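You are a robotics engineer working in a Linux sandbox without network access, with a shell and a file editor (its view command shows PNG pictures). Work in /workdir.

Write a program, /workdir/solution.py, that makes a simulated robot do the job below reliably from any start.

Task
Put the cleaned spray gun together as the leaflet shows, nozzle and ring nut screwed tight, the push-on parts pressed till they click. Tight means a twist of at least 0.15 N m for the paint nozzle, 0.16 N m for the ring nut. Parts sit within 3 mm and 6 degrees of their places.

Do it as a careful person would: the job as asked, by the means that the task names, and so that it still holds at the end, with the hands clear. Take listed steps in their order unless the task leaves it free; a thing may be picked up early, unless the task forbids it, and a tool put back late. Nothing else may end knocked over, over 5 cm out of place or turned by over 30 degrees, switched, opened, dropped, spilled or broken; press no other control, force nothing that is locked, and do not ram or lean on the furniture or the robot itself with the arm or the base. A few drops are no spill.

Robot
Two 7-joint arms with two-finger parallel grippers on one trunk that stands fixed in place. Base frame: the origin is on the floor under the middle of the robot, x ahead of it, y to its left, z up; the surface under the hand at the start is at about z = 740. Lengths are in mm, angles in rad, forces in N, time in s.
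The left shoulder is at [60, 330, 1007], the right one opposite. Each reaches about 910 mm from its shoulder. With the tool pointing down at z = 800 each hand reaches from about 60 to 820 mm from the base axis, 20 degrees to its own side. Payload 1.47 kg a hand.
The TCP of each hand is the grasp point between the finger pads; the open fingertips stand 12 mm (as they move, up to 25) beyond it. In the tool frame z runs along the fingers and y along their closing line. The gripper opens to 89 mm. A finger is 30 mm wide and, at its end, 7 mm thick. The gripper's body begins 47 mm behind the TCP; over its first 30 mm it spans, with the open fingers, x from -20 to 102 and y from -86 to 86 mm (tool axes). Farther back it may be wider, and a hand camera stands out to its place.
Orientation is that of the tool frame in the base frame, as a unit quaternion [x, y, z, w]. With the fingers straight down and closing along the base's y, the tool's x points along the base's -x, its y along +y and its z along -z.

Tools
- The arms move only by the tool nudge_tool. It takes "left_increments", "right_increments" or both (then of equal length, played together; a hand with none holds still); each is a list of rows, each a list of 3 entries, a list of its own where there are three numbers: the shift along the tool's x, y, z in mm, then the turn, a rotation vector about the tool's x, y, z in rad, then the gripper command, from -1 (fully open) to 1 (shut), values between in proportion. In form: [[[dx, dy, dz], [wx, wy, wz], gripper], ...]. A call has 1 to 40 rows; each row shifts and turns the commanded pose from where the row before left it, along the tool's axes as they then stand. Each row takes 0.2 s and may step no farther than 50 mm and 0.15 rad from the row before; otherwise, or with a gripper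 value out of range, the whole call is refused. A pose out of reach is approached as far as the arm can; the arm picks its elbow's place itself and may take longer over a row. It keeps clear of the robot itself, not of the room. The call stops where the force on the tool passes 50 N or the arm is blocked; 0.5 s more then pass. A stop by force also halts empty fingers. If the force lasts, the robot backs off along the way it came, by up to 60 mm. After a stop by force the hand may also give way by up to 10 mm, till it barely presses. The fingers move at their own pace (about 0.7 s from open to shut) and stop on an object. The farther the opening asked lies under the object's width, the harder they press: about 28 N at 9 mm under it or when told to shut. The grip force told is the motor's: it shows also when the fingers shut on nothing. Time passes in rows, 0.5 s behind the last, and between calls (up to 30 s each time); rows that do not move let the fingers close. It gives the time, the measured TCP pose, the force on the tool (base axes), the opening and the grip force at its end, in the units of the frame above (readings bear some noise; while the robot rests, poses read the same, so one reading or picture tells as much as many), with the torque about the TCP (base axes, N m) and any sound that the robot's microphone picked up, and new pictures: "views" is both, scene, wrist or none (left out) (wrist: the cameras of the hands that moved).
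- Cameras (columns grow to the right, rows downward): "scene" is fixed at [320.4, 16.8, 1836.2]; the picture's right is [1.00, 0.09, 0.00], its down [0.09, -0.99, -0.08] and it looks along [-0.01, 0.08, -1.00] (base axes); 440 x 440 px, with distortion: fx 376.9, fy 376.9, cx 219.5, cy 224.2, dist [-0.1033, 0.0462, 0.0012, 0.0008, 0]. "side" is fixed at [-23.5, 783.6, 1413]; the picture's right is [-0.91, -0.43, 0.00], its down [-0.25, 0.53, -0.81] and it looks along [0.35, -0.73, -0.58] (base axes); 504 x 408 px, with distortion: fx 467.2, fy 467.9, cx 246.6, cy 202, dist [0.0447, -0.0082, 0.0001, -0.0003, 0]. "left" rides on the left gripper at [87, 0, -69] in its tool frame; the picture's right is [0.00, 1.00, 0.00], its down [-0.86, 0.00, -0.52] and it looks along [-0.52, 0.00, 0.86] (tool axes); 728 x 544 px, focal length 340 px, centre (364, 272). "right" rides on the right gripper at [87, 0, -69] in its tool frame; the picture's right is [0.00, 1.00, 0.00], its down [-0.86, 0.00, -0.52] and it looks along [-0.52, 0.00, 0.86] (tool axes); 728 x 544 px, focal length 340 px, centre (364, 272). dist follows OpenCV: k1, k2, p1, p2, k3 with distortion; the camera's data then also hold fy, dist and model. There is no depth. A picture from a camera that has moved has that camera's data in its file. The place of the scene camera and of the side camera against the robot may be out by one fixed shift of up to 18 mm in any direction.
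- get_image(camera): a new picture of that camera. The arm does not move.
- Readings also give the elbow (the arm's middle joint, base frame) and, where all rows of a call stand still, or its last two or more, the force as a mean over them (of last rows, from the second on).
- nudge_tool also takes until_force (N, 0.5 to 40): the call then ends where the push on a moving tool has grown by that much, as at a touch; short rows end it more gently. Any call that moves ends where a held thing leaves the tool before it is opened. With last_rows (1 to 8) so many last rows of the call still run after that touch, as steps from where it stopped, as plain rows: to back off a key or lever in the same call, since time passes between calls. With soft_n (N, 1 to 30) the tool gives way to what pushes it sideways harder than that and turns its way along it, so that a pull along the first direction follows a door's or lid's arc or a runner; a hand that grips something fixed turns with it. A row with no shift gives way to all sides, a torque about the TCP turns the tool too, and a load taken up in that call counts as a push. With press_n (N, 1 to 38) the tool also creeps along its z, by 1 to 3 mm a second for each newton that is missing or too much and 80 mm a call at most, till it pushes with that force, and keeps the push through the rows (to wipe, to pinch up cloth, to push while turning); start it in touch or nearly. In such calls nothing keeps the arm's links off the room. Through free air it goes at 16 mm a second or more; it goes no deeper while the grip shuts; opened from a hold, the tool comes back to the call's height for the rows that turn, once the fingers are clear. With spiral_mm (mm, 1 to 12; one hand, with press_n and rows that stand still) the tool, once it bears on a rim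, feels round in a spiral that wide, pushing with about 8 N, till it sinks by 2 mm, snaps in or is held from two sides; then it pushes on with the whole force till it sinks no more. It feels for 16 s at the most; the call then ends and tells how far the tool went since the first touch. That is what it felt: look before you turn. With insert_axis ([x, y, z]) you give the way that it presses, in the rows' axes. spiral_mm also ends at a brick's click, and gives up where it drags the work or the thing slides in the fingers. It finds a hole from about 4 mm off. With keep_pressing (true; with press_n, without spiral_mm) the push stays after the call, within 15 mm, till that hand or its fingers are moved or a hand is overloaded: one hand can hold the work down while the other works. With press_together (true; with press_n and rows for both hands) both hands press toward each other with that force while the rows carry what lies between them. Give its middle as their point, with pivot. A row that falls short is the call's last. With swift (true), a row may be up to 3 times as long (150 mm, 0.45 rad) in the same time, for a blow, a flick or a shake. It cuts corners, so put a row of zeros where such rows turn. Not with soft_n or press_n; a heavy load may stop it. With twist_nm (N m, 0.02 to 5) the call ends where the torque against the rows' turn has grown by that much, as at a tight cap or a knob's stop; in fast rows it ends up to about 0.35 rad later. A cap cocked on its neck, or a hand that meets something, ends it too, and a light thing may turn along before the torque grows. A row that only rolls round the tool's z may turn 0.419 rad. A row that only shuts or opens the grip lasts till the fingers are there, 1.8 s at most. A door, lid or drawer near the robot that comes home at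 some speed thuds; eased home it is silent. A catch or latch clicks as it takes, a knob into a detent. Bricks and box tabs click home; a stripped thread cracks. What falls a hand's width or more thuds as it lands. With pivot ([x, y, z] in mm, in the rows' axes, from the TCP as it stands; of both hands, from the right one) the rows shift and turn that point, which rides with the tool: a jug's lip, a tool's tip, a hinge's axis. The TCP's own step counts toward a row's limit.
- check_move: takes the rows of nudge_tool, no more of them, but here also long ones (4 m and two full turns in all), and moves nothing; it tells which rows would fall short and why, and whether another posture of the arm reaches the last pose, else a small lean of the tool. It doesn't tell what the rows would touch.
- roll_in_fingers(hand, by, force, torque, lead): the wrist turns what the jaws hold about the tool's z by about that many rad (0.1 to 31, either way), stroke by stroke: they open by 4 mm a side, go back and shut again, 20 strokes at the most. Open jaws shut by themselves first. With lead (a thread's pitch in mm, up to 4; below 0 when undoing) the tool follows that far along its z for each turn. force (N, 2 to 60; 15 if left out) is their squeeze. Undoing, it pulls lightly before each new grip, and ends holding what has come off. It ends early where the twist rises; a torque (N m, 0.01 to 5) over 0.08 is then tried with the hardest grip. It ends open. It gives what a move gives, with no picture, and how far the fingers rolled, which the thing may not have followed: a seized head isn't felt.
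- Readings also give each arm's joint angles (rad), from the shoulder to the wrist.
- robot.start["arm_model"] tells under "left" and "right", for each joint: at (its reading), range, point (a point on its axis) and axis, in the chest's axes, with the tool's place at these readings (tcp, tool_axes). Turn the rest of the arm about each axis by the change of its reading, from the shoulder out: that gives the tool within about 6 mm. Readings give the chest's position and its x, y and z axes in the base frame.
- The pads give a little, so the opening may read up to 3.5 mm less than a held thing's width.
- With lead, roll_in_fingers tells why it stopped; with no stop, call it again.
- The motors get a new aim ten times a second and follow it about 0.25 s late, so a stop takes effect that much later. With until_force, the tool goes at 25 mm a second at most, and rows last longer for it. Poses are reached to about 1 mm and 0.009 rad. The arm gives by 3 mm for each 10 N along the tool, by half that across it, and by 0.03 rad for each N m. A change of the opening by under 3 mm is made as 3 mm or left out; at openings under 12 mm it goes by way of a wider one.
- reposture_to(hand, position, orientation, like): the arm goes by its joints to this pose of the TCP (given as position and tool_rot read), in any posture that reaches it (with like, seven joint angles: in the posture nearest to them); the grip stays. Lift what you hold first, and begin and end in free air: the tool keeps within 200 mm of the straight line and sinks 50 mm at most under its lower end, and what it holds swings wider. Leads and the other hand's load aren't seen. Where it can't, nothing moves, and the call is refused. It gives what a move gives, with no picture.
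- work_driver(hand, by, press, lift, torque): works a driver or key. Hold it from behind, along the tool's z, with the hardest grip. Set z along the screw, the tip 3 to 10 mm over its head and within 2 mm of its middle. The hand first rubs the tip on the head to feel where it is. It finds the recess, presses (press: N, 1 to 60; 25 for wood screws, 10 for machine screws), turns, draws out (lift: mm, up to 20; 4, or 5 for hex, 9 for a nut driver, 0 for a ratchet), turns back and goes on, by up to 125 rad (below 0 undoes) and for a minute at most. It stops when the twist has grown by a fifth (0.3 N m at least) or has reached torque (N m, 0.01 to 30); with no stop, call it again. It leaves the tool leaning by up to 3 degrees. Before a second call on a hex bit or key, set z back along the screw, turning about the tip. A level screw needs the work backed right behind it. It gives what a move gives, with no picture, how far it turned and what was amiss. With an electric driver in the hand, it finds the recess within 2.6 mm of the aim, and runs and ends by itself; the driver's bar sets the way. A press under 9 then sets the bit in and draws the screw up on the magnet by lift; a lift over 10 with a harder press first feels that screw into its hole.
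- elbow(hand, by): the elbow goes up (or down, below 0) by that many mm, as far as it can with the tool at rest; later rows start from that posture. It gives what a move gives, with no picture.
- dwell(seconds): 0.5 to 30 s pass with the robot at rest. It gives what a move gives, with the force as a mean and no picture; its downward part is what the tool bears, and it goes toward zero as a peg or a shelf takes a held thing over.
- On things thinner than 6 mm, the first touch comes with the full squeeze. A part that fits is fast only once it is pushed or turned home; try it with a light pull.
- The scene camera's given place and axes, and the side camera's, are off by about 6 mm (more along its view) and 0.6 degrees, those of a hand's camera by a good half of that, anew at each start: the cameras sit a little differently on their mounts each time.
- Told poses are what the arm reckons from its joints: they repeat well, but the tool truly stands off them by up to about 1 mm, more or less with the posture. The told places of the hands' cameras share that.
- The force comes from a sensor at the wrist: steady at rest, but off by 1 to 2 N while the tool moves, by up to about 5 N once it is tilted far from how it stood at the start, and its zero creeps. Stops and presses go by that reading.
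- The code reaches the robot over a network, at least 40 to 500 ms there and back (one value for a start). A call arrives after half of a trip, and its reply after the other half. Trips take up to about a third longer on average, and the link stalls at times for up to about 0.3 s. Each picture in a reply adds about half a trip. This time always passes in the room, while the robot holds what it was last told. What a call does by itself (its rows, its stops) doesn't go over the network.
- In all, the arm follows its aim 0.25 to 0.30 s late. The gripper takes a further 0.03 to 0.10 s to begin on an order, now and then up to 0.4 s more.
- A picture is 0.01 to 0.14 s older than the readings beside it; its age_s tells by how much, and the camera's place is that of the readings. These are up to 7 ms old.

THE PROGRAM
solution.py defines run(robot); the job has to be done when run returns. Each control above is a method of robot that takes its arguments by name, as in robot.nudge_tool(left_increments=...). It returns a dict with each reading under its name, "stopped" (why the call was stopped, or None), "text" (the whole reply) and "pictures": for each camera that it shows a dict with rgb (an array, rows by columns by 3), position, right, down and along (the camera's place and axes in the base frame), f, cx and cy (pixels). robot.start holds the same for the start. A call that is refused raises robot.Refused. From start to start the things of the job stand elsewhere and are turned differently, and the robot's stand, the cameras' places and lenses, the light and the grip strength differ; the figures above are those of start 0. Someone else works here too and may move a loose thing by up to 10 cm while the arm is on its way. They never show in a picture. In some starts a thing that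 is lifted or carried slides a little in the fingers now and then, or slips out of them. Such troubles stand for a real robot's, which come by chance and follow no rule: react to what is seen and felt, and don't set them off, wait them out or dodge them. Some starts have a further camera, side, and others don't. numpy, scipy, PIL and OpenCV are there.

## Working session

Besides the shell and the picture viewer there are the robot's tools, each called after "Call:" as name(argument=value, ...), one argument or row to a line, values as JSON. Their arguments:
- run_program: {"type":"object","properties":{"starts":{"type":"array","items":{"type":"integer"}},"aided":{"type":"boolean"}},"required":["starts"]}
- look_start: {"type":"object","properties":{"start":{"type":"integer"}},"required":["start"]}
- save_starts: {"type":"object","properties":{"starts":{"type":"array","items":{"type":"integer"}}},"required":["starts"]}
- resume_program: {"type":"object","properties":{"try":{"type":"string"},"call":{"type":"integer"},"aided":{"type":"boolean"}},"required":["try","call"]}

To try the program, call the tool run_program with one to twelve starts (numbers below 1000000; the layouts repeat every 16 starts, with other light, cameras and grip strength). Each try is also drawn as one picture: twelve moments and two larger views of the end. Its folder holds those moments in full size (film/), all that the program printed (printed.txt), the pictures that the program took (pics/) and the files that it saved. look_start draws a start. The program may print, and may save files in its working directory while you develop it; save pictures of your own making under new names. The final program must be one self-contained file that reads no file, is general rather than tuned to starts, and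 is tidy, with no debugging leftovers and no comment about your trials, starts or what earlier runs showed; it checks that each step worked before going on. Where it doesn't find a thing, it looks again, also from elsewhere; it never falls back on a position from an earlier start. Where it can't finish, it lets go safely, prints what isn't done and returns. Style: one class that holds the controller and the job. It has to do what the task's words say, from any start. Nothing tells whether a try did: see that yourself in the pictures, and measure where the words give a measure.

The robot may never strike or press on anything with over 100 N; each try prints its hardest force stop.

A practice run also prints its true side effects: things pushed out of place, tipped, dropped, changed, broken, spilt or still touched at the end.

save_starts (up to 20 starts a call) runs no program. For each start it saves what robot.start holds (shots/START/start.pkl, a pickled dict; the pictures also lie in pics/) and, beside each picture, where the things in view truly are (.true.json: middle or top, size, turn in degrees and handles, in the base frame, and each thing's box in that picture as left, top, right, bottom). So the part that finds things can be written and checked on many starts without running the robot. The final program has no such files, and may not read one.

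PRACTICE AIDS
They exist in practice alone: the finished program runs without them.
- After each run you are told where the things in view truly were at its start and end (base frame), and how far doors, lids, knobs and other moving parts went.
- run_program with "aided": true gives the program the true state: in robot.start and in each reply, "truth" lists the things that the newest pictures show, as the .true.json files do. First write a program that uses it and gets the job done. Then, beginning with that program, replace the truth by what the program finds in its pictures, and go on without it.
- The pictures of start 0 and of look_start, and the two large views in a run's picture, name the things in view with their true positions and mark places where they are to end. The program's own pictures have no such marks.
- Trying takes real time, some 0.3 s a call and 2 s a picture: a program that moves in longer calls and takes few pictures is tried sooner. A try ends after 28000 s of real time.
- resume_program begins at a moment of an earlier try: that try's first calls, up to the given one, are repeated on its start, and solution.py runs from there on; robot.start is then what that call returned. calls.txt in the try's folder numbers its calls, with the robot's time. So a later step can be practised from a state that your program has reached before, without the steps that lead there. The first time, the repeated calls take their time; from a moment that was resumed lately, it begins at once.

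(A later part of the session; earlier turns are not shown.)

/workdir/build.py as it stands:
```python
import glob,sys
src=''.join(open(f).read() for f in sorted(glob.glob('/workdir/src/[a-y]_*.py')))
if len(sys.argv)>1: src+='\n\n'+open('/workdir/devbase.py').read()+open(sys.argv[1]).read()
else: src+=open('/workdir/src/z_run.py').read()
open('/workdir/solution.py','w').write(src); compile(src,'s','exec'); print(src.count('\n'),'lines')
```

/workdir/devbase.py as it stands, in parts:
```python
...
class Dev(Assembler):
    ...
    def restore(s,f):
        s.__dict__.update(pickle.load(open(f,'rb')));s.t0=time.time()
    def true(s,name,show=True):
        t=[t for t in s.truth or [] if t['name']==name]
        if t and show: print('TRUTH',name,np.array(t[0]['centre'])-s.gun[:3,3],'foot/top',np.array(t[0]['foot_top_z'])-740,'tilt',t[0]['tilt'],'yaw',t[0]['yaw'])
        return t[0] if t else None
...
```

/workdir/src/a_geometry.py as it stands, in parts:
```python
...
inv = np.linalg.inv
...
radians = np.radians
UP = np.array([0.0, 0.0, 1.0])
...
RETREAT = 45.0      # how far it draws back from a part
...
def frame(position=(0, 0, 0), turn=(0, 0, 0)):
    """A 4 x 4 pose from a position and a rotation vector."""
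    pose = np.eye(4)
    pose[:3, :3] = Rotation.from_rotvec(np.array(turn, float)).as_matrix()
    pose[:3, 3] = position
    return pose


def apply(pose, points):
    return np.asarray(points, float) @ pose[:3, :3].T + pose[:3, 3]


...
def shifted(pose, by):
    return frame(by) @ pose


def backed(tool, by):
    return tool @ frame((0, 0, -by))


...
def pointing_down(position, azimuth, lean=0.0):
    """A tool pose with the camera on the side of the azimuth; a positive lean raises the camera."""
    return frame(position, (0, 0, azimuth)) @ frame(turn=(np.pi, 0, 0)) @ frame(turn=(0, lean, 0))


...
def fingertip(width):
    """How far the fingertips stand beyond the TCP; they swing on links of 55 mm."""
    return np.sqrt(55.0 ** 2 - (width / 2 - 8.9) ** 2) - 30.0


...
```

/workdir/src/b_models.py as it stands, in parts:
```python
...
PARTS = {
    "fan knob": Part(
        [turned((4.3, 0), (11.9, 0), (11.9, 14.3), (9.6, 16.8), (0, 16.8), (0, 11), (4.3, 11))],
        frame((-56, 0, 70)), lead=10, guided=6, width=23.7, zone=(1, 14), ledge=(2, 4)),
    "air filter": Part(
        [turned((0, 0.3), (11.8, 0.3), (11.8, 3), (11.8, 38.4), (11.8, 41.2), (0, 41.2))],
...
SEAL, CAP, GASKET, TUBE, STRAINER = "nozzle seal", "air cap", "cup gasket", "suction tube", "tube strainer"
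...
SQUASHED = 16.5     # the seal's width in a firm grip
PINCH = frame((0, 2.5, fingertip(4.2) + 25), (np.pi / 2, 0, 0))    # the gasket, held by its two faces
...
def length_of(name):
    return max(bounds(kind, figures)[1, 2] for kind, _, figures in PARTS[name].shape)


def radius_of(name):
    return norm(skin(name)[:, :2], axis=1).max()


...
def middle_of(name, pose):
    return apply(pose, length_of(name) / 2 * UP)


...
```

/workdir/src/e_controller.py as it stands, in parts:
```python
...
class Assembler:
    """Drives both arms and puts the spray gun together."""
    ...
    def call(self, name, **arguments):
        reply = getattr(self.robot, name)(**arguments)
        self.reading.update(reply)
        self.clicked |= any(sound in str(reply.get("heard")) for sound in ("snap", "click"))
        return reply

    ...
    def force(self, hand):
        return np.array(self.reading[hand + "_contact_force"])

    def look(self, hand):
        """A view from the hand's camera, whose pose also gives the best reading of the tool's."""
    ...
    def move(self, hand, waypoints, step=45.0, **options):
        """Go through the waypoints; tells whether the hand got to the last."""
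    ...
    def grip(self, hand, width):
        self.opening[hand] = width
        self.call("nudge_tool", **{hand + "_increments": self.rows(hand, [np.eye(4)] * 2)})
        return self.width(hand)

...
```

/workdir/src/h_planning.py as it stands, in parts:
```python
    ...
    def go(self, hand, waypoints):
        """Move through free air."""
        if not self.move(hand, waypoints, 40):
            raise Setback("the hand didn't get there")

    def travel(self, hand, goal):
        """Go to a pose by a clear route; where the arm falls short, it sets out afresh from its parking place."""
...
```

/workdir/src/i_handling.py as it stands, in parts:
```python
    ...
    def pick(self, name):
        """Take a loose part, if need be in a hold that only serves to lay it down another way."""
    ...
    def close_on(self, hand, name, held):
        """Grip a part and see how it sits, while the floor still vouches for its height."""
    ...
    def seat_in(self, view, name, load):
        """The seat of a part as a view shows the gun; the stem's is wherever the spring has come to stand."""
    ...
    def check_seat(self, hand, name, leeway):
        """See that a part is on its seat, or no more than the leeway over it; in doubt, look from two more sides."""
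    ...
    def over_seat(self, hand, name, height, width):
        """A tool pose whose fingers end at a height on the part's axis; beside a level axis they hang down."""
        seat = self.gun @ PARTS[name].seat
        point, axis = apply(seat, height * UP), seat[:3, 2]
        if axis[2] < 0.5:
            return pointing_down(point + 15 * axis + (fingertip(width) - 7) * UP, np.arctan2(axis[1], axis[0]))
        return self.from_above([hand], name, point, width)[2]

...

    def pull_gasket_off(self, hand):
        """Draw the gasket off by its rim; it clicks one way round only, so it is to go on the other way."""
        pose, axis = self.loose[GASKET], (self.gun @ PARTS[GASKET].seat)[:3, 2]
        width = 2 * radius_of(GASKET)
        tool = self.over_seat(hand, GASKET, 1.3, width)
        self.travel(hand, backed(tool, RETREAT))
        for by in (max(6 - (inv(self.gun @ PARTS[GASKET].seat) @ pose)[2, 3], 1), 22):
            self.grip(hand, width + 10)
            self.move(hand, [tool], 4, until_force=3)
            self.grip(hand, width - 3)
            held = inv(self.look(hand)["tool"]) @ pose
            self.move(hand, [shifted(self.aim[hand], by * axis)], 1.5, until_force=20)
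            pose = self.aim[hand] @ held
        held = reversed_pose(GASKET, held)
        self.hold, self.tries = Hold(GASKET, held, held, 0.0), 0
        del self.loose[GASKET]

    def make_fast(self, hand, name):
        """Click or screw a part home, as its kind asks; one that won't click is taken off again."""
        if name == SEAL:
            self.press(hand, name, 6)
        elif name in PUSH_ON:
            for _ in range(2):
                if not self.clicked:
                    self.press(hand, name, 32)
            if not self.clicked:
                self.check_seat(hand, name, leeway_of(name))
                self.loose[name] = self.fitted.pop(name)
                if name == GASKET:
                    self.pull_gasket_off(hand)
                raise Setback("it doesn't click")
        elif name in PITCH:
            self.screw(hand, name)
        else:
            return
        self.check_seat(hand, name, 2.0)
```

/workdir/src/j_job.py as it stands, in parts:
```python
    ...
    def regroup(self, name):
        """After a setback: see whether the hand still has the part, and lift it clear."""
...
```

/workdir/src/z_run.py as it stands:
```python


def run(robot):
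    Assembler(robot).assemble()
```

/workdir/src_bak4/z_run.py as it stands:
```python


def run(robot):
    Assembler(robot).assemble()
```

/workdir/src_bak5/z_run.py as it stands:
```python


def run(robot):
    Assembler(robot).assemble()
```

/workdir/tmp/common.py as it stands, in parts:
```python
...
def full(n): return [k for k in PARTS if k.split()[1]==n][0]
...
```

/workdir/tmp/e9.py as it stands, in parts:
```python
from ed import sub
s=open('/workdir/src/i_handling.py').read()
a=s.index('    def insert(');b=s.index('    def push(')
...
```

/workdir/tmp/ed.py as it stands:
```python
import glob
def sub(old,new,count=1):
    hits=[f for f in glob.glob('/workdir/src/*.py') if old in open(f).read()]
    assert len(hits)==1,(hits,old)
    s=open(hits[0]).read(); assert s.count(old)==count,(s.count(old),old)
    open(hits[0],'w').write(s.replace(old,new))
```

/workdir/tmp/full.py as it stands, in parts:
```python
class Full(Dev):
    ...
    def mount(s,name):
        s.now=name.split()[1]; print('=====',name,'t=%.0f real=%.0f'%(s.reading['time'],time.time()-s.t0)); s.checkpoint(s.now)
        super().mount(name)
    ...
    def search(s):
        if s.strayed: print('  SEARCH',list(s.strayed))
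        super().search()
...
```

```bash
cd /workdir/tmp; cat > e15.py <<'EOF'
import re
p='/workdir/src/i_handling.py'; s=open(p).read()
a=s.index('    def pull_gasket_off'); b=s.index('    def make_fast')
s=s[:a]+'''    def take_gasket_off(self, hand):
        """Draw the gasket to the spigot's end by its rim and take it by its faces, to go on the other way round."""
        seat, width = self.gun @ PARTS[GASKET].seat, 2 * radius_of(GASKET)
        axis, height = seat[:3, 2], (inv(seat) @ self.loose[GASKET])[2, 3]
        tool = self.over_seat(hand, GASKET, 1.3, width)
        self.grip(hand, width + 10)
        self.travel(hand, backed(tool, RETREAT))
        self.move(hand, [tool], 4, until_force=3)
        self.grip(hand, width - 3)
        self.move(hand, [shifted(self.aim[hand], (9.7 - height) * axis)], 1.5, until_force=20)
        self.grip(hand, width + 10)
        self.move(hand, [backed(self.aim[hand], RETREAT + 10)], 15)
        tool = pointing_down(apply(seat, 14.2 * UP) + (PINCH[2, 3] - 0.9) * UP, np.arctan2(axis[0], -axis[1]))
        self.loose[GASKET] = tool @ PINCH
        self.grip(hand, 12)
        self.go(hand, [backed(tool, 25)])
        shift = self.seat_in(self.look(hand), GASKET, [])[:3, 3] - seat[:3, 3]
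        self.go(hand, [shifted(backed(tool, 12), shift)])
        self.move(hand, [shifted(tool, shift)], 1.5, until_force=3)
        self.close_on(hand, GASKET, PINCH)
        self.tries = 3
        self.go(hand, [shifted(self.aim[hand], 12 * axis)])

'''+s[b:]
s=s.replace('self.pull_gasket_off(hand)','self.take_gasket_off(hand)')
open(p,'w').write(s)
EOF
python3 e15.py; cd ..; cat > tmp/x1.py <<'EOF'
exec(open('/workdir/tmp/full.py').read().split('def run(')[0])
STEPS=6
def run(robot):
    j=Full(robot); j.restore('/workdir/runs/048_start55/my/ck_gasket.ck'); j.reading=dict(robot.start); h=j.hand='right'; name=GASKET; j.clicked=False
    j.parked={'left'}; j.look(h); j.opening[h]=46
    try:
        j.check_seat(h,name,9); j.loose[name]=j.fitted.pop(name); j.take_gasket_off(h); j.mount(name)
    except Exception: traceback.print_exc(file=sys.stdout)
    sys.stdout=j.out
EOF
python3 build.py tmp/x1.py
```

```text
2080 lines
```

Call:
resume_program(
  try="055_start55",
  call=569,
  aided=true,
)

```text
start 55: the program ran to its end; ended at 1183 s after 19 calls; force stops 0; side effects: hg gasket is still touched; picture: runs/057_start55/film.png
truly, at the start (base frame, mm): valve spring middle [313.0, -39.0, 758.0], turned 94.0 degrees; valve stem middle [353.0, 118.0, 766.0], turned 123.0 degrees; nozzle seal middle [325.0, 390.0, 757.0], turned -90.0 degrees; air baffle middle [561.0, 419.0, 752.0], turned 58.0 degrees; air cap middle [530.0, 344.0, 767.0], turned -26.0 degrees; air filter middle [633.0, 424.0, 761.0], turned 70.0 degrees; paint nozzle middle [383.0, 179.0, 754.0], turned 69.0 degrees; ring nut middle [550.0, 219.0, 760.0], turned 51.0 degrees; filter cover middle [381.0, 284.0, 756.0], turned -179.0 degrees; fan knob middle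 [405.0, 34.0, 748.0], turned 120.0 degrees; cup gasket middle [523.0, -167.0, 775.0], turned -180.0 degrees; suction tube middle [414.0, -160.0, 763.0], turned 0.0 degrees; tube strainer middle [331.0, -164.0, 764.0], turned 180.0 degrees
truly, at the end (base frame, mm): air cap middle [475.0, 110.0, 898.0], turned -90.0 degrees; ring nut middle [475.0, 110.0, 872.0], turned 25.0 degrees; filter cover middle [475.0, 170.0, 827.0], turned 136.0 degrees; fan knob middle [419.0, 110.0, 819.0], turned 135.0 degrees; cup gasket middle [475.0, 17.0, 839.0], turned 73.0 degrees; suction tube middle [414.0, -160.0, 763.0], turned 0.0 degrees; tube strainer middle [331.0, -164.0, 764.0], turned 180.0 degrees; leaflet middle [749.0, 70.0, 873.0], turned -87.0 degrees; bubble level middle [330.0, 610.0, 759.0], turned -90.0 degrees; paint sieve middle [410.0, 610.0, 762.0], turned -90.0 degrees; flow cup middle [510.0, 610.0, 781.0], turned -90.0 degrees
```

```bash
cd /workdir; grep -v '^look' runs/057_start55/log.txt | cut -c1-180 | head -70
```

```text
  TRUE seat miss [-1.09  1.29 -1.6 ] tilt 90 yaw 0.0
  seat cup gasket score 0.68 height 0.5 tilt 0.5 [ 0.23 -0.39] yaw 0.0
grip right 67.9 68.0 0.1 [-0.1  0.   0.1]
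move right True [476.11  20.71 899.82] [-0.56  0.57  0.76] [-0.4  0.   0. ]   
move right True [476.11  20.71 854.82] [-0.16 -0.03 -0.64] [-0.1 -0.1  0. ] {'until_force': 3}  
grip right 54.9 58.0 7.0 [-0.1 -0.2  0.3]
move right True [476.13  11.8  854.82] [ 0.32 -0.01 -0.04] [-0.2  0.2  0.1] {'until_force': 20}  
grip right 67.9 68.4 0.0 [-0.2  0.4 -0.1]
move right True [476.13  11.8  909.82] [ 0.02  0.39 -0.24] [-0.2 -0.1 -0.1]   
grip right 12 12.4 0.0 [-0.1  0.1  0. ]
move right True [476.11  22.81 914.28] [-0.16 -0.03  0.19] [-0.1  0.   0.1]   
move right True [476.45  22.66 901.19] [-0.38 -0.17  0.02] [-0.3  0.1  0.1]   
move right True [476.45  22.66 889.19] [0.02 0.03 0.12] [-0.3 -0.2  0.5] {'until_force': 3}  
  CMP located cup gasket err [ 1.11 -4.39  0.7 ] tilt est 90.0 true 90.0
grip right 1.2 5.2 26.6 [-0.1 -0.1  0.3]
grip right 0 5.2 26.6 [-0.2 -0.1  0.1]
  CMP gripped w=5.2 s0=0.32 cup gasket err [ 1.66 -5.22  0.7 ] tilt est 90.3 true 81.0
move right True [476.58  10.96 889.11] [-0.12  0.3  -0.3 ] [-0.3  0.1  0. ]   
===== cup gasket t=1181 real=12
Traceback (most recent call last):
  File "solution.py", line 2078, in run
    j.check_seat(h,name,9); j.loose[name]=j.fitted.pop(name); j.take_gasket_off(h); j.mount(name)
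                                                                                    ~~~~~~~^^^^^^
  File "<string>", line 6, in mount
  File "solution.py", line 2057, in checkpoint
    pickle.dump({k:v for k,v in s.__dict__.items() if k not in('robot','out','reading')},open(f'my/ck_{name}.ck','wb'));print('CHECKPOINT',name,s.calls,s.reading['time'])
    ~~~~~~~~~~~^^^^^^^^^^^^^^^^^^^^^^^^^^^^^^^^^^^^^^^^^^^^^^^^^^^^^^^^^^^^^^^^^^^^^^^^^^^^^^^^^^^^^^^^^^^^^^^^^^^^^^^^
_pickle.PicklingError: Can't pickle <class '<run_path>.Hold'>: import of module '<run_path>' failed
```

```bash
cd /workdir; sed -i 's/j.mount(name)$/j.now="gasket"; Assembler.mount(j,name)/' tmp/x1.py; python3 build.py tmp/x1.py
```

```text
2080 lines
```

Call:
resume_program(
  try="055_start55",
  call=569,
  aided=true,
)

```text
start 55: the program ran to its end; ended at 1229 s after 45 calls; force stops 0; side effects: none; picture: runs/058_start55/film.png
truly, at the start (base frame, mm): valve spring middle [313.0, -39.0, 758.0], turned 94.0 degrees; valve stem middle [353.0, 118.0, 766.0], turned 123.0 degrees; nozzle seal middle [325.0, 390.0, 757.0], turned -90.0 degrees; air baffle middle [561.0, 419.0, 752.0], turned 58.0 degrees; air cap middle [530.0, 344.0, 767.0], turned -26.0 degrees; air filter middle [633.0, 424.0, 761.0], turned 70.0 degrees; paint nozzle middle [383.0, 179.0, 754.0], turned 69.0 degrees; ring nut middle [550.0, 219.0, 760.0], turned 51.0 degrees; filter cover middle [381.0, 284.0, 756.0], turned -179.0 degrees; fan knob middle [405.0, 34.0, 748.0], turned 120.0 degrees; cup gasket middle [523.0, -167.0, 775.0], turned -180.0 degrees; suction tube middle [414.0, -160.0, 763.0], turned 0.0 degrees; tube strainer middle [331.0, -164.0, 764.0], turned 180.0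 degrees
truly, at the end (base frame, mm): air cap middle [475.0, 110.0, 898.0], turned -90.0 degrees; ring nut middle [475.0, 110.0, 872.0], turned 25.0 degrees; filter cover middle [475.0, 170.0, 827.0], turned 136.0 degrees; fan knob middle [419.0, 110.0, 819.0], turned 135.0 degrees; cup gasket middle [475.0, 36.0, 840.0], turned -180.0 degrees; suction tube middle [414.0, -160.0, 763.0], turned 0.0 degrees; tube strainer middle [331.0, -164.0, 764.0], turned 180.0 degrees; leaflet middle [749.0, 70.0, 873.0], turned -87.0 degrees; bubble level middle [330.0, 610.0, 759.0], turned -90.0 degrees; paint sieve middle [410.0, 610.0, 762.0], turned -90.0 degrees; flow cup middle [510.0, 610.0, 781.0], turned -90.0 degrees
```

```bash
cd /workdir; grep -v '^look' runs/058_start55/log.txt | cut -c1-180 | sed -n 13,70p
```

```text
move right True [476.57  22.71 889.17] [-0.44 -0.32  0.18] [-0.1  0.   0.1] {'until_force': 3}  
  CMP located cup gasket err [ 1.11 -4.39  0.7 ] tilt est 90.0 true 90.0
grip right 1.2 5.2 26.3 [ 0.1 -0.1  0.5]
grip right 0 5.2 26.5 [0.  0.  0.4]
  CMP gripped w=5.2 s0=0.21 cup gasket err [ 1.65 -6.91  0.71] tilt est 90.4 true 78.0
move right True [475.93  10.51 889.48] [ 0.38 -0.3  -0.7 ] [-0.1  0.3 -0.3]   
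move right True [476.82   6.65 890.38] [ 0.39 -0.04 -0.3 ] [-0.4  0.4  0. ]   
   track stayed 0.09 score 0.19
  SLID [-0.33 -0.18 -0.29] 0.4 deg
  CMP held w=4.8 s0=0.21 cup gasket err [0.74 5.13 0.44] tilt est 89.8 true 78.0
move right True [475.96  18.6  890.31] [-0.46 -0.31 -0.01] [-0.1 -0.1  0. ]   
   track stayed 0.23 score 0.21
  CMP held w=5.2 s0=0.21 cup gasket err [1.3  4.84 1.06] tilt est 90.3 true 78.0
move right True [476.09  18.49 890.41] [ 0.67 -0.1   0.12] [-0.2 -0.1 -0.2]   
move right True [476.08  29.06 890.43] [ 0.58 -1.88 -0.5 ] [-1.7 -2.6  1.2] {'until_force': 7}  
   track stayed 0.21 score 0.20
  CMP held w=5.2 s0=0.21 cup gasket err [1.06 4.57 0.71] tilt est 90.0 true 78.0
   inserted to 7.1 of 9.2 [-1.7 -2.6  1.2]
grip right 12.2 12.0 0.1 [ 0.9 -2.3 -0.7]
move right True [476.36  27.14 935.18] [-0.2   1.68  0.9 ] [-0.3 -0.1  0.1]   
  TRUE seat miss [-1.09 -7.71 -1.6 ] tilt 90 yaw -179.0
  seat cup gasket score 0.65 height 8.4 tilt 1.2 [-0.23 -0.06] yaw -0.0
grip right 46 46.0 0.0 [-0.1  0.  -0.1]
move right True [476.14   2.21 856.77] [0.02 0.65 0.51] [-0.4  0.5  0.6]   
   >> nudge_tool stopped in row 19 (right hand): the force on the tool changed by as much as was asked; the commanded pose now lies on the row's line, as far along as the tool got
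move right False [476.12  19.41 856.77] [ 0.4  -3.87  0.08] [ 0.  -0.6  0. ] {'until_force': 2.5} stopped in row 19 (right hand): the force on the tool changed by as much as was as
   >> nudge_tool heard: snap
   pushed 1.5 [ -5.5 -16.1   5.6] True
move right True [476.51  16.54 856.85] [-0.5  0.1  0.1] [ 0.1 -0.8 -0.2]   
move right True [476.52  10.54 856.85] [-0.21 -0.3   0.6 ] [-0.3  0.  -0.1]   
move right True [476.52  10.54 901.85] [-0.41  0.4   0.2 ] [ 0.1  0.2 -0.1]   
grip right 46 46.0 0.0 [-0.2  0.3 -0.2]
  TRUE seat miss [-1.09  1.29 -0.6 ] tilt 90 yaw -180.0
  seat cup gasket score 0.65 height 0.1 tilt 0.2 [ 0.03 -0.  ] yaw -0.0
```

```bash
cd /workdir; cat > tmp/x3.py <<'EOF'
exec(open('/workdir/tmp/full.py').read().split('def run(')[0])
STEPS=12
def run(robot):
    j=Full(robot); j.restore('/workdir/runs/048_start59/my/ck_gasket.ck'); j.reading=dict(robot.start); name=GASKET; j.now='gasket'
    try:
        j.pick(name); h=j.hand
        j.travel(h,pointing_down(j.gun[:3,3]+(-120,-100,110),0)@frame(turn=(0.6,0,0))); j.grip(h,30); j.call('dwell',seconds=1); j.regroup(name); j.true(name)
        Assembler.mount(j,name)
    except Exception: traceback.print_exc(file=sys.stdout)
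    sys.stdout=j.out
EOF
python3 build.py tmp/x3.py
```

```text
2081 lines
```

Call:
resume_program(
  try="048_start59",
  call=460,
  aided=true,
)

```text
start 59: the program ran to its end; ended at 1078 s after 167 calls; force stops 0; side effects: none; picture: runs/059_start59/film.png
truly, at the start (base frame, mm): valve spring middle [358.0, -42.0, 758.0], turned -110.0 degrees; valve stem middle [319.0, 127.0, 766.0], turned 50.0 degrees; nozzle seal middle [325.0, 390.0, 757.0], turned -90.0 degrees; air baffle middle [314.0, 490.0, 746.0], turned -53.0 degrees; air cap middle [391.0, 68.0, 761.0], turned 166.0 degrees; air filter middle [281.0, 148.0, 761.0], turned -4.0 degrees; paint nozzle middle [289.0, -16.0, 754.0], turned 30.0 degrees; ring nut middle [590.0, 93.0, 754.0], turned -82.0 degrees; filter cover middle [322.0, 76.0, 750.0], turned -165.0 degrees; fan knob middle [690.0, 357.0, 748.0], turned 43.0 degrees; cup gasket middle [523.0, -167.0, 775.0], turned -180.0 degrees; suction tube middle [414.0, -160.0, 763.0], turned 0.0 degrees; tube strainer middle [331.0, -164.0, 764.0], turned 180.0 degrees; flow cup middle [510.0, 610.0, 781.0], turned -90.0 degrees; paint sieve middle [410.0, 610.0, 762.0], turned -90.0 degrees; bubble level middle [330.0, 610.0, 759.0], turned -90.0 degrees
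truly, at the end (base frame, mm): valve spring middle [475.0, 110.0, 863.0], turned -98.0 degrees; valve stem middle [476.0, 110.0, 882.0], turned 80.0 degrees; nozzle seal middle [475.0, 110.0, 867.0], turned -136.0 degrees; air baffle middle [475.0, 110.0, 871.0], turned -113.0 degrees; air cap middle [475.0, 110.0, 898.0], turned -89.0 degrees; air filter middle [475.0, 171.0, 811.0], turned -6.0 degrees; paint nozzle middle [475.0, 110.0, 890.0], turned 67.0 degrees; ring nut middle [475.0, 110.0, 872.0], turned -74.0 degrees; filter cover middle [475.0, 170.0, 827.0], turned 180.0 degrees; fan knob middle [419.0, 110.0, 819.0], turned 43.0 degrees; cup gasket middle [320.0, -45.0, 742.0], turned 100.0 degrees; suction tube middle [414.0, -160.0, 763.0], turned 0.0 degrees; tube strainer middle [331.0, -164.0, 764.0], turned 180.0 degrees; bubble level middle [330.0, 610.0, 759.0], turned -90.0 degrees; paint sieve middle [410.0, 610.0, 762.0], turned -90.0 degrees; flow cup middle [510.0, 610.0, 781.0], turned -90.0 degrees
```

```bash
cd /workdir; grep -v '^look\|watch\|^move right True\|^move left True' runs/059_start59/log.txt | cut -c1-180 | head -90
```

```text
  plan cup gasket right direct True lean 0 az 0 held [-0.   -2.5  49.58] [0. 1. 0.] 1.1s
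grip right 14.2 13.7 0.0 [-1.1 -0.1  0.3]
  CMP located cup gasket err [-0.07 -0.9   0.97] tilt est 91.5 true 90.0
grip right 1.2 5.1 24.8 [-0.2  0.2 -0.1]
grip right 0 5.1 24.2 [-0.3  0.4 -0.2]
  CMP gripped w=5.1 s0=0.45 cup gasket err [ 0.41 -0.98  0.97] tilt est 91.6 true 90.0
   track stayed 0.42 score 0.58
  SLID [-0.47  0.    0.07] 0.8 deg
  CMP held w=5.1 s0=0.45 cup gasket err [ 0.48 -0.02  0.91] tilt est 91.6 true 90.0
grip right 30 30.0 0.0 [0.7 0.8 0.6]
grip right 39.0 38.8 0.0 [0.6 0.9 0.4]
TRUTH cup gasket [-119.06 -109.71    1.03] foot/top [0. 5.] tilt 180 yaw 108.0
  SEARCH ['cup gasket']
grip right 88.8 88.3 0.0 [-0.2  0.3 -0.4]
   candidate cup gasket 0.05 [-126.61  -77.25   67.24] [ 0.05 -0.83 -0.55]
   candidate cup gasket 0.00 [  48.32 -277.04   35.  ] [ 0. -1.  0.]
   candidate cup gasket 1.12 [-118.84 -110.76    1.92] [ 0. -0.  1.]
  plan cup gasket left direct False lean 45 az -45 held [-16.27  24.9   26.05] [ 0.71  0.   -0.71] 1.6s
grip left 88.8 88.3 0.0 [-0.1 -0.2 -0.3]
grip left 14.2 14.1 0.0 [-0.3  0.  -0.2]
  CMP located cup gasket err [ 0.01 -0.96  0.83] tilt est 0.0 true 180.0
grip left 1.2 7.6 26.0 [0.4 0.1 1.5]
grip left 0 7.6 25.9 [ 0.4 -0.2  1.7]
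  CMP gripped w=7.6 s0=0.64 cup gasket err [-0.16 -1.04 -0.23] tilt est 0.3 true 180.0
   >> nudge_tool stopped in row 3 (left hand): the held thing left the tool; the commanded pose is now the measured one
move left False [341.25  47.93 821.66] [ 17.5  -17.3  -25.69] [-0.3  0.1  0.2]  stopped in row 3 (left hand): the held thing left the tool; the commanded pose is now the measured o
SETBACK cup gasket it can't be lifted
grip left 13.2 12.7 0.0 [-0.3  0.   0. ]
  SEARCH ['cup gasket']
grip left 88.8 88.7 0.1 [ 0.1 -0.1 -0.5]
   candidate cup gasket 0.48 [-121.   -107.9    23.19] [-0.04 -0.15  0.99]
   candidate cup gasket 0.00 [  48.32 -277.04   35.  ] [ 0. -1.  0.]
   candidate cup gasket 1.13 [-120.26 -114.12    1.92] [0. 0. 1.]
  plan cup gasket left direct False lean 45 az -45 held [-16.27  24.9   26.05] [ 0.71  0.   -0.71] 0.9s
grip left 14.2 14.8 0.0 [-0.2  0.   0. ]
  CMP located cup gasket err [ 0.68 -0.59  0.79] tilt est 0.0 true 180.0
grip left 1.2 8.0 25.7 [ 0.  -0.1  0.7]
grip left 0 8.0 26.0 [ 0.2 -0.2  0.7]
  CMP gripped w=8.0 s0=0.65 cup gasket err [ 0.05 -1.65 -0.64] tilt est 0.8 true 180.0
   >> nudge_tool stopped in row 3 (left hand): the held thing left the tool; the commanded pose is now the measured one
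move left False [339.76  44.05 821.51] [ 18.7  -18.7  -26.99] [-0.5  0.   0.2]  stopped in row 3 (left hand): the held thing left the tool; the commanded pose is now the measured o
SETBACK cup gasket it can't be lifted
grip left 13.2 12.7 0.0 [-0.5 -0.1 -0.1]
  SEARCH ['cup gasket']
grip left 88.8 88.7 0.1 [ 0.  -0.1 -0.3]
   candidate cup gasket 0.49 [-123.11 -109.4    22.14] [-0.03 -0.15  0.99]
   candidate cup gasket 0.00 [  48.32 -277.04   35.  ] [ 0. -1.  0.]
   candidate cup gasket 1.14 [-122.3  -115.15    1.93] [0. 0. 1.]
  plan cup gasket left direct False lean 45 az -45 held [-16.27  24.9   26.05] [ 0.71  0.   -0.71] 0.9s
grip left 14.2 14.4 0.1 [ 0.   0.  -0.3]
  CMP located cup gasket err [ 7.25  8.06 -0.12] tilt est 0.0 true 180.0
grip left 1.2 0.0 21.3 [-0.1 -0.1  0.3]
grip left 0 0.0 21.6 [-0.1 -0.2  0.4]
SETBACK cup gasket it isn't in the fingers
  SEARCH ['cup gasket']
grip left 88.8 88.7 0.1 [ 0.  -0.1  0. ]
   candidate cup gasket 0.18 [-121.86 -118.8     1.9 ] [-0. -0.  1.]
   candidate cup gasket 0.00 [  48.32 -277.04   35.  ] [ 0. -1.  0.]
   candidate cup gasket 1.14 [-155.28 -154.76    1.9 ] [-0.  0.  1.]
  plan cup gasket left direct False lean 45 az -45 held [-16.27  24.9   26.05] [ 0.71  0.   -0.71] 1.0s
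grip left 14.2 14.4 0.0 [ 0.2 -0.3 -0.1]
  CMP located cup gasket err [ 0.75 -0.79  0.9 ] tilt est 0.0 true 180.0
grip left 1.2 0.0 21.1 [0.2 0.3 2.8]
grip left 0 0.0 21.2 [0.3 0.3 3.2]
SETBACK cup gasket it isn't in the fingers
  SEARCH ['cup gasket']
grip left 88.8 88.7 0.2 [ 0.   0.1 -0.2]
   candidate cup gasket 1.13 [-155.56 -155.1     1.93] [-0.  0.  1.]
   candidate cup gasket 0.00 [  48.32 -277.04   35.  ] [ 0. -1.  0.]
  plan cup gasket left direct False lean 45 az -45 held [-16.27  24.9   26.05] [ 0.71  0.   -0.71] 1.4s
grip left 14.2 14.4 0.1 [0.2 0.1 0. ]
  CMP located cup gasket err [ 0.58 -0.4   0.84] tilt est 0.0 true 180.0
grip left 1.2 0.0 19.7 [-0.3  0.2  3.5]
grip left 0 0.0 20.3 [-0.4  0.4  3.6]
SETBACK cup gasket it isn't in the fingers
   >> nudge_tool stopped in row 3 (left hand): the held thing left the tool; the commanded pose is now the measured one
  SEARCH ['cup gasket']
grip left 88.8 88.3 0.0 [ 0.   0.2 -0.1]
   candidate cup gasket 1.13 [-155.09 -154.66    1.93] [-0.  0.  1.]
   candidate cup gasket 0.00 [  48.32 -277.04   35.  ] [ 0. -1.  0.]
grip right 0 0.0 21.5 [-0.2  0.3 -0.4]
Traceback (most recent call last):
  File "solution.py", line 2079, in run
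    Assembler.mount(j,name)
    ~~~~~~~~~~~~~~~^^^^^^^^
  File "solution.py", line 2002, in mount
    raise Setback(f"{name}: {setback}")
<run_path>.Setback: cup gasket: it isn't in the fingers
```

```bash
cd /workdir; grep 'dwell\|get_image' runs/059_start59/calls.txt | awk '$1>460' | head -14 | tr '\n' ';'; cat > tmp/x4.py <<'EOF'
exec(open('/workdir/tmp/full.py').read().split('def run(')[0])
def run(robot):
    j=Full(robot); j.restore('/workdir/runs/048_start59/my/ck_gasket.ck'); j.reading=dict(robot.start); name=GASKET; j.now='gasket'; h=j.hand='right'; j.parked={'left'}
    try:
        j.look(h); j.opening[h]=39; j.loose.pop(name); j.strayed[name]=frame(j.gun[:3,3]+(-119,-110,0))
        for slant in (0,15,30):
            j.search(); h='right'; pose=j.loose[name]; mid=middle_of(name,pose); a=radians(slant)
            # closing along base y; pinch on the +y wall
            w=26 if slant<10 else 20
            r=24.9-(3.2 if slant<10 else 1)
            p=np.array([mid[0],mid[1]+r,j.gun[2,3]+0.8])
            tool=pointing_down(p,0,a)@frame((15*min(slant/20,1)*0.75,0,-fingertip(12)))
            low=min(apply(tool,(x,0,fingertip(12)))[2] for x in(-15,15)); tool=shifted(tool,(p[2]-low)*UP)
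            j.grip(h,w); j.travel(h,shifted(tool,30*UP)); j.look(h); j.move(h,[shifted(tool,4*UP)],5,until_force=3); j.move(h,[shifted(tool,-3*UP)],0.6,until_force=2); j.look(h)
            print('touch',j.aim[h][2,3]-tool[2,3]); j.move(h,[shifted(j.aim[h],(fingertip(12)-fingertip(w)+0.4)*UP)]); j.grip(h,0); j.look(h); j.true(name)
            t0=j.aim[h]
            j.move(h,[shifted(t0,12*UP)],3); j.look(h); j.true(name); print(j.width(h))
            j.move(h,[shifted(t0,100*UP)],12); j.look(h); j.true(name); print(j.width(h))
            j.move(h,[shifted(t0,100*UP)@frame(turn=(0,-1.0-a,0))],12); j.look(h); j.true(name); print(j.width(h))
            j.move(h,[shifted(t0,100*UP),shifted(t0,2*UP)],12); j.grip(h,w); j.move(h,[shifted(t0,40*UP)],12); j.strayed[name]=j.loose.pop(name)
    except Exception: traceback.print_exc(file=sys.stdout)
    sys.stdout=j.out
EOF
python3 build.py tmp/x4.py
```

```text
465 843.9 s get_image;468 847.7 s get_image;470 849.0 s get_image;474 853.4 s get_image;476 856.2 s get_image;479 861.8 s dwell;480 861.9 s get_image;485 868.0 s get_image;487 870.5 s get_image;489 873.0 s get_image;495 884.1 s get_image;498 889.6 s get_image;500 891.2 s get_image;504 895.9 s get_image;2093 lines
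```

Call:
resume_program(
  try="059_start59",
  call=480,
  aided=true,
)

```text
start 59: the program ran to its end; ended at 967 s after 76 calls; force stops 0; side effects: none; picture: runs/060_start59/film.png
truly, at the start (base frame, mm): valve spring middle [358.0, -42.0, 758.0], turned -110.0 degrees; valve stem middle [319.0, 127.0, 766.0], turned 50.0 degrees; nozzle seal middle [325.0, 390.0, 757.0], turned -90.0 degrees; air baffle middle [314.0, 490.0, 746.0], turned -53.0 degrees; air cap middle [391.0, 68.0, 761.0], turned 166.0 degrees; air filter middle [281.0, 148.0, 761.0], turned -4.0 degrees; paint nozzle middle [289.0, -16.0, 754.0], turned 30.0 degrees; ring nut middle [590.0, 93.0, 754.0], turned -82.0 degrees; filter cover middle [322.0, 76.0, 750.0], turned -165.0 degrees; fan knob middle [690.0, 357.0, 748.0], turned 43.0 degrees; cup gasket middle [523.0, -167.0, 775.0], turned -180.0 degrees; suction tube middle [414.0, -160.0, 763.0], turned 0.0 degrees; tube strainer middle [331.0, -164.0, 764.0], turned 180.0 degrees; flow cup middle [510.0, 610.0, 781.0], turned -90.0 degrees; paint sieve middle [410.0, 610.0, 762.0], turned -90.0 degrees; bubble level middle [330.0, 610.0, 759.0], turned -90.0 degrees
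truly, at the end (base frame, mm): air cap middle [475.0, 110.0, 898.0], turned -89.0 degrees; paint nozzle middle [475.0, 110.0, 890.0], turned 67.0 degrees; ring nut middle [475.0, 110.0, 872.0], turned -74.0 degrees; filter cover middle [475.0, 170.0, 827.0], turned 180.0 degrees; fan knob middle [419.0, 110.0, 819.0], turned 43.0 degrees; cup gasket middle [319.0, -9.0, 742.0], turned 103.0 degrees; suction tube middle [414.0, -160.0, 763.0], turned 0.0 degrees; tube strainer middle [331.0, -164.0, 764.0], turned 180.0 degrees; paint sieve middle [410.0, 610.0, 762.0], turned -90.0 degrees; bubble level middle [330.0, 610.0, 759.0], turned -90.0 degrees; leaflet middle [758.0, 34.0, 873.0], turned -83.0 degrees
```

```bash
cd /workdir; grep -v '^look\|watch\|^move right True\|^move left True\|candid' runs/060_start59/log.txt | cut -c1-180 | head -90
```

```text
  SEARCH ['cup gasket']
grip right 88.8 88.3 0.0 [-0.2  0.4 -0.6]
grip right 26 26.4 0.0 [-0.3  0.1 -0.4]
   >> nudge_tool stopped in row 6 (right hand): the force on the tool changed by as much as was asked; the commanded pose now lies on the row's line, as far along as the tool got
move right False [356.15  19.8  770.69] [-0.55  0.04  3.32] [-0.1  0.  -0.4] {'until_force': 3} stopped in row 6 (right hand): the force on the tool changed by as much as was asked
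   >> nudge_tool stopped in row 2 (right hand): the force on the tool changed by as much as was asked; the commanded pose now lies on the row's line, as far along as the tool got
move right False [356.15  19.8  763.69] [-0.55  0.14 10.22] [-0.7  0.  -0.4] {'until_force': 2} stopped in row 2 (right hand): the force on the tool changed by as much as was asked
touch 7.231898922492405
grip right 0 0.0 19.1 [-0.4  0.3 -0.3]
TRUTH cup gasket [-119.06 -109.71    1.03] foot/top [0. 5.] tilt 180 yaw 108.0
TRUTH cup gasket [-119.06 -109.71    1.03] foot/top [0. 5.] tilt 180 yaw 108.0
0.0
TRUTH cup gasket [-119.06 -109.71    1.03] foot/top [0. 5.] tilt 180 yaw 108.0
0.0
move right False [355.74  20.18 874.83] [ 2.98  2.25 18.11] [-12.7  -4.   36.3]   [-1.957, -0.813, 2.295, 1.454, 0.864, 2.021, 0.251]
TRUTH cup gasket [-119.06 -109.71    1.03] foot/top [0. 5.] tilt 180 yaw 108.0
0.0
move right False [355.74  20.18 776.83] [-13.82  -2.19  -6.02] [-7.8 -4.9 26.8]   [-1.262, -0.595, 2.117, 2.217, 0.805, 0.827, 0.29]
grip right 26 26.0 0.1 [-0.1  0.2 -0.4]
move right False [355.74  20.18 814.83] [ -0.72  -1.69 -11.22] [ 0.6 -0.3 -0.4]   [-1.183, -0.559, 2.007, 2.204, 0.719, 0.859, 0.354]
  SEARCH ['cup gasket']
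grip right 88.8 88.7 0.0 [-0.1  0.3 -0.5]
grip right 20 19.6 0.0 [-0.1  0.1 -0.4]
   >> nudge_tool stopped in row 11 (right hand): the force on the tool changed by as much as was asked; the commanded pose now lies on the row's line, as far along as the tool got
move right False [357.69  21.74 766.72] [-1.14  0.78  1.97] [-0.5  0.1  0. ] {'until_force': 2} stopped in row 11 (right hand): the force on the tool changed by as much as was aske
touch -0.9984595087282742
grip right 0 7.6 25.6 [0.1 0.2 1. ]
TRUTH cup gasket [-120.06 -108.71    2.03] foot/top [0. 6.] tilt 179 yaw 105.0
TRUTH cup gasket [-121.06 -108.71   13.03] foot/top [11. 17.] tilt 179 yaw 105.0
7.6
TRUTH cup gasket [-120.06 -108.71  102.03] foot/top [ 99. 106.] tilt 179 yaw 105.0
7.6
move right False [357.36  22.51 869.01] [ 2.25  2.58 20.23] [-16.4  -5.4  42.2]   [-1.929, -0.81, 2.272, 1.471, 0.869, 1.991, 0.241]
TRUTH cup gasket [-141.06 -105.71  138.03] foot/top [106. 173.] tilt 115 yaw 95.0
7.6
move right False [357.36  22.51 771.01] [-16.65  -3.51  -1.79] [-10.2  -8.3  43.6]   [-1.058, -0.637, 2.04, 2.325, 0.815, 0.611, 0.38]
grip right 20 20.3 0.0 [-0.1 -0.1 -0.1]
move right False [357.36  22.51 809.01] [ -2.15  -1.11 -17.29] [-0.5  0.4  0. ]   [-0.955, -0.63, 1.955, 2.37, 0.803, 0.51, 0.393]
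  SEARCH ['cup gasket']
grip right 88.8 88.7 0.1 [ 0.2  0.5 -0.5]
grip right 20 19.6 0.0 [ 0.1  0.  -0.3]
   >> nudge_tool stopped in row 10 (right hand): the force on the tool changed by as much as was asked; the commanded pose now lies on the row's line, as far along as the tool got
move right False [333.46  18.74 767.85] [-0.48 -0.43  2.45] [-0.8 -0.2  0.7] {'until_force': 2} stopped in row 10 (right hand): the force on the tool changed by as much as was aske
touch -0.759428855776946
grip right 0 7.6 25.5 [-0.3 -0.3  1. ]
TRUTH cup gasket [-139.06 -112.71    2.03] foot/top [0. 5.] tilt 180 yaw 104.0
TRUTH cup gasket [-139.06 -112.71   14.03] foot/top [12. 17.] tilt 180 yaw 104.0
7.6
TRUTH cup gasket [-140.06 -112.71  102.03] foot/top [100. 105.] tilt 180 yaw 104.0
7.6
move right False [333.11  18.5  870.19] [ 1.78  2.25 16.31] [-15.5  -3.6  32.4]   [-1.852, -0.766, 2.248, 1.578, 0.859, 1.963, 0.222]
TRUTH cup gasket [-167.06 -109.71  137.03] foot/top [102. 173.] tilt 100 yaw 92.0
7.6
move right False [333.11  18.5  772.19] [-13.98  -4.44  -2.77] [-4.9 -8.2 33.3]   [-0.805, -0.672, 2.014, 2.505, 0.782, 0.298, 0.579]
grip right 20 19.2 0.0 [-0.1 -0.8  1.7]
move right False [333.11  18.5  810.19] [ -1.08   0.66 -11.77] [-0.9 -0.6  0.3]   [-0.677, -0.745, 1.899, 2.52, 0.752, 0.281, 0.637]
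```

```bash
cd /workdir/tmp; cat > e16.py <<'EOF'
from ed import sub
sub('WALL = frame((0, 24.9, 1.8), (np.pi, 0, 0)) ','WALL = frame((-4, 24.7, 1.8), (np.pi, 0, 0))')
sub('(0, 180, 45, 55) if name','(0, 180, 30, 38) if name')
sub('''        self.close_on(hand, name, held)
        self.tries = 3 * direct
''','''        if name == GASKET and abs(held[1, 2]) < 0.7:    # lying flat, it holds only if its whole wall is gripped
            self.touch_down(hand, 0.4)
        self.close_on(hand, name, held)
        self.tries = 3 * direct
''')
sub('''    def drag_out(self, name):''','''    def touch_down(self, hand, spare):
        """Lower the fingertips till they meet the bench, and lift them again by a little."""
        self.move(hand, [shifted(self.aim[hand], -7 * UP)], 0.6, until_force=2)
        self.look(hand)
        self.move(hand, [shifted(self.aim[hand], spare * UP)])

    def drag_out(self, name):''')
sub('''        self.move(hand, [shifted(self.aim[hand], -7 * UP)], 0.6, until_force=2)
        self.look(hand)
        print('   touched', self.aim[hand][2, 3] - tool[2, 3], self.force(hand))
        self.move(hand, [shifted(self.aim[hand], (fingertip(SQUASHED) - fingertip(41) + 0.2) * UP)])
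''','''        self.touch_down(hand, fingertip(SQUASHED) - fingertip(41) + 0.2)
''')
EOF
python3 e16.py; cd ..; cat > tmp/x4.py <<'EOF'
exec(open('/workdir/tmp/full.py').read().split('def run(')[0])
STEPS=14
def run(robot):
    j=Full(robot); j.restore('/workdir/runs/048_start59/my/ck_gasket.ck'); j.reading=dict(robot.start); name=GASKET; j.now='gasket'; h=j.hand='right'; j.parked={'left'}
    try:
        j.look(h); j.opening[h]=39; j.loose.pop(name); j.strayed[name]=frame(j.gun[:3,3]+(-119,-80,60))
        Assembler.mount(j,name)
    except Exception: traceback.print_exc(file=sys.stdout)
    sys.stdout=j.out
EOF
python3 build.py tmp/x4.py
```

```text
2085 lines
```

Call:
resume_program(
  try="059_start59",
  call=480,
  aided=true,
)

```text
start 59: the program ran to its end; ended at 1085 s after 159 calls; force stops 0; side effects: none; picture: runs/061_start59/film.png
truly, at the start (base frame, mm): valve spring middle [358.0, -42.0, 758.0], turned -110.0 degrees; valve stem middle [319.0, 127.0, 766.0], turned 50.0 degrees; nozzle seal middle [325.0, 390.0, 757.0], turned -90.0 degrees; air baffle middle [314.0, 490.0, 746.0], turned -53.0 degrees; air cap middle [391.0, 68.0, 761.0], turned 166.0 degrees; air filter middle [281.0, 148.0, 761.0], turned -4.0 degrees; paint nozzle middle [289.0, -16.0, 754.0], turned 30.0 degrees; ring nut middle [590.0, 93.0, 754.0], turned -82.0 degrees; filter cover middle [322.0, 76.0, 750.0], turned -165.0 degrees; fan knob middle [690.0, 357.0, 748.0], turned 43.0 degrees; cup gasket middle [523.0, -167.0, 775.0], turned -180.0 degrees; suction tube middle [414.0, -160.0, 763.0], turned 0.0 degrees; tube strainer middle [331.0, -164.0, 764.0], turned 180.0 degrees; flow cup middle [510.0, 610.0, 781.0], turned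 -90.0 degrees; paint sieve middle [410.0, 610.0, 762.0], turned -90.0 degrees; bubble level middle [330.0, 610.0, 759.0], turned -90.0 degrees
truly, at the end (base frame, mm): air cap middle [475.0, 110.0, 898.0], turned -89.0 degrees; ring nut middle [475.0, 110.0, 872.0], turned -74.0 degrees; filter cover middle [475.0, 170.0, 827.0], turned 180.0 degrees; fan knob middle [419.0, 110.0, 819.0], turned 43.0 degrees; cup gasket middle [354.0, 30.0, 742.0], turned 105.0 degrees; suction tube middle [414.0, -160.0, 763.0], turned 0.0 degrees; tube strainer middle [331.0, -164.0, 764.0], turned 180.0 degrees; leaflet middle [758.0, 34.0, 873.0], turned -83.0 degrees
```

```bash
cd /workdir; grep -v '^look\|watch\|^move right True\|^move left True\|>> nudge_tool stopped\|^grip' runs/061_start59/log.txt | cut -c1-150 | head -90
```

```text
  SEARCH ['cup gasket']
   candidate cup gasket 0.11 [-120.68  -90.91   62.61] [-0.06 -0.08  0.99]
   candidate cup gasket 0.00 [  48.32 -277.04   35.  ] [ 0. -1.  0.]
   candidate cup gasket 1.12 [-118.81 -110.98    1.91] [ 0. -0.  1.]
  plan cup gasket left direct False lean 30 az -45 held [-12.44  24.7   28.34] [ 0.5   0.   -0.87] 2.4s
move left False [288.24  -2.27 972.12] [-22.91 235.13 156.3 ] [-0.2  0.1 -0.2]   [-0.215, -1.093, 0.384, 2.328, 0.223, 1.644, 0.527]
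move left False [371.07  17.89 764.3 ] [ 0.09 -0.36  4.98] [-0.1  0.2  0. ] {'until_force': 2} stopped in row 5 (left hand): the force on the tool cha
  CMP located cup gasket err [ 0.01 -0.98  0.84] tilt est 0.0 true 180.0
  CMP gripped w=8.4 s0=0.66 cup gasket err [ 2.25 -2.63 -1.04] tilt est 0.1 true 180.0
   track stayed 0.71 score 0.71
  CMP held w=8.4 s0=0.66 cup gasket err [ 2.15 -3.04 -0.45] tilt est 0.1 true 179.0
   track stayed 0.63 score 0.65
  CMP held w=8.4 s0=0.66 cup gasket err [ 2.91 -2.13 -0.01] tilt est 0.3 true 179.0
move left False [367.13  49.89 755.27] [ 1.  -0.2 13.6] [0.1 0.3 1. ] {'until_force': 3} stopped in row 21 (left hand): the force on the tool changed 
  SEARCH ['cup gasket']
   candidate cup gasket 1.14 [-120.57  -79.88    1.9 ] [-0.  0.  1.]
   candidate cup gasket 0.00 [  48.32 -277.04   35.  ] [ 0. -1.  0.]
  plan cup gasket left direct False lean 30 az -30 held [-12.44  24.7   28.34] [ 0.5   0.   -0.87] 1.1s
move left False [363.57  51.89 764.25] [ 0.33 -0.13  4.98] [-0.6 -0.1  0.8] {'until_force': 2} stopped in row 6 (left hand): the force on the tool cha
  CMP located cup gasket err [ 0.17 -1.2   0.78] tilt est 0.0 true 180.0
  CMP gripped w=7.6 s0=0.65 cup gasket err [ 1.71 -2.83 -1.04] tilt est 0.1 true 180.0
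   track stayed 0.69 score 0.70
  CMP held w=7.6 s0=0.65 cup gasket err [ 2.   -2.99 -1.18] tilt est 0.3 true 180.0
   track stayed 0.64 score 0.66
  CMP held w=7.6 s0=0.65 cup gasket err [ 1.21 -2.22 -0.3 ] tilt est 0.2 true 180.0
move left False [366.66  49.9  755.13] [ 0.9   0.3  13.86] [-0.3  0.4  0.6] {'until_force': 3} stopped in row 20 (left hand): the force on the tool ch
  SEARCH ['cup gasket']
   candidate cup gasket 1.13 [-119.89  -79.46    1.92] [0. 0. 1.]
   candidate cup gasket 0.00 [  48.32 -277.04   35.  ] [ 0. -1.  0.]
  plan cup gasket left direct False lean 30 az -30 held [-12.44  24.7   28.34] [ 0.5   0.   -0.87] 1.1s
move left False [364.29  52.15 764.34] [-0.22  0.61  4.86] [-0.2  0.1 -0.1] {'until_force': 2} stopped in row 5 (left hand): the force on the tool cha
  CMP located cup gasket err [28.88 34.06  0.88] tilt est 0.0 true 180.0
SETBACK cup gasket it isn't in the fingers
  SEARCH ['cup gasket']
   candidate cup gasket 0.17 [-124.4   -72.12    1.9 ] [ 0. -0.  1.]
   candidate cup gasket 0.00 [  48.32 -277.04   35.  ] [ 0. -1.  0.]
   candidate cup gasket 1.15 [-148.54 -114.5     1.92] [-0.  0.  1.]
  plan cup gasket left direct False lean 30 az -45 held [-12.44  24.7   28.34] [ 0.5   0.   -0.87] 1.2s
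move left False [341.44  14.17 764.3 ] [0.24 0.08 4.67] [ 0.1 -0.1  0.3] {'until_force': 2} stopped in row 6 (left hand): the force on the tool change
  CMP located cup gasket err [ 0.38 -0.7   0.84] tilt est 0.0 true 180.0
  CMP gripped w=8.0 s0=0.65 cup gasket err [ 3.05 -4.12 -0.57] tilt est 0.2 true 180.0
   track stayed 0.43 score 0.70
  SLID [-1.7  -0.34  1.04] 3.6 deg
  CMP held w=8.0 s0=0.65 cup gasket err [ 3.32 -3.96 -0.36] tilt est 3.5 true 176.0
   track stayed 0.51 score 0.62
  SLID [-1.43 -0.2   1.72] 1.4 deg
  CMP held w=8.0 s0=0.65 cup gasket err [ 3.65 -2.29 -2.41] tilt est 1.5 true 172.0
move left False [368.44  49.39 759.67] [-0.1   0.3  12.57] [-0.2  0.1 -0.1] {'until_force': 3} stopped in row 20 (left hand): the force on the tool ch
  SEARCH ['cup gasket']
   candidate cup gasket 1.14 [-123.52  -77.94    1.92] [0. 0. 1.]
   candidate cup gasket 0.00 [  48.32 -277.04   35.  ] [ 0. -1.  0.]
  plan cup gasket left direct False lean 30 az -30 held [-12.44  24.7   28.34] [ 0.5   0.   -0.87] 2.3s
move left False [360.88  53.73 764.29] [-0.74 -0.32  5.33] [-0.3  0.2  2. ] {'until_force': 2} stopped in row 5 (left hand): the force on the tool cha
  CMP located cup gasket err [ 0.48 -1.36  0.82] tilt est 0.0 true 180.0
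  CMP gripped w=7.6 s0=0.66 cup gasket err [ 0.43 -1.35 -0.18] tilt est 0.6 true 180.0
   track stayed 0.68 score 0.70
  CMP held w=7.6 s0=0.66 cup gasket err [ 0.36 -0.97  0.19] tilt est 0.4 true 180.0
   track stayed 0.65 score 0.66
  CMP held w=7.6 s0=0.66 cup gasket err [ 0.63 -0.39  0.41] tilt est 0.2 true 179.0
move left False [364.03  50.76 754.97] [-0.4   0.4  13.94] [-0.3  0.3  1. ] {'until_force': 3} stopped in row 20 (left hand): the force on the tool ch
move left False [343.84  62.41 807.73] [ 4.5  -1.65 -5.01] [-0.2  0.4  0.2]  stopped in row 4 (left hand): the arm was blocked (arm near the robot's b
Traceback (most recent call last):
  File "solution.py", line 2083, in run
    Assembler.mount(j,name)
    ~~~~~~~~~~~~~~~^^^^^^^^
  File "solution.py", line 2007, in mount
    raise Setback(f"{name}: {setback}")
<run_path>.Setback: cup gasket: it isn't in the fingers
```

```bash
cd /workdir/tmp; cat > e17.py <<'EOF'
from ed import sub
sub("poses += [frame(spot)] if length < 9 * radius else []","poses += [frame(spot)] if name not in (GASKET, TUBE) else []")
EOF
python3 e17.py; cd ..; python3 - <<'EOF'
exec(''.join(open('/workdir/src/'+f).read() for f in ('a_geometry.py','b_models.py')))
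print({n:round(length_of(n)/radius_of(n),1) for n in PARTS})
EOF
python3 build.py tmp/x4.py
```

```text
{'fan knob': np.float64(1.4), 'air filter': np.float64(3.5), 'filter cover': np.float64(1.1), 'valve spring': np.float64(5.9), 'valve stem': np.float64(7.8), 'nozzle seal': np.float64(0.2), 'paint nozzle': np.float64(2.8), 'air baffle': np.float64(0.6), 'air cap': np.float64(2.0), 'ring nut': np.float64(1.1), 'cup gasket': np.float64(0.2), 'suction tube': np.float64(19.7), 'tube strainer': np.float64(2.7)}
2085 lines
```

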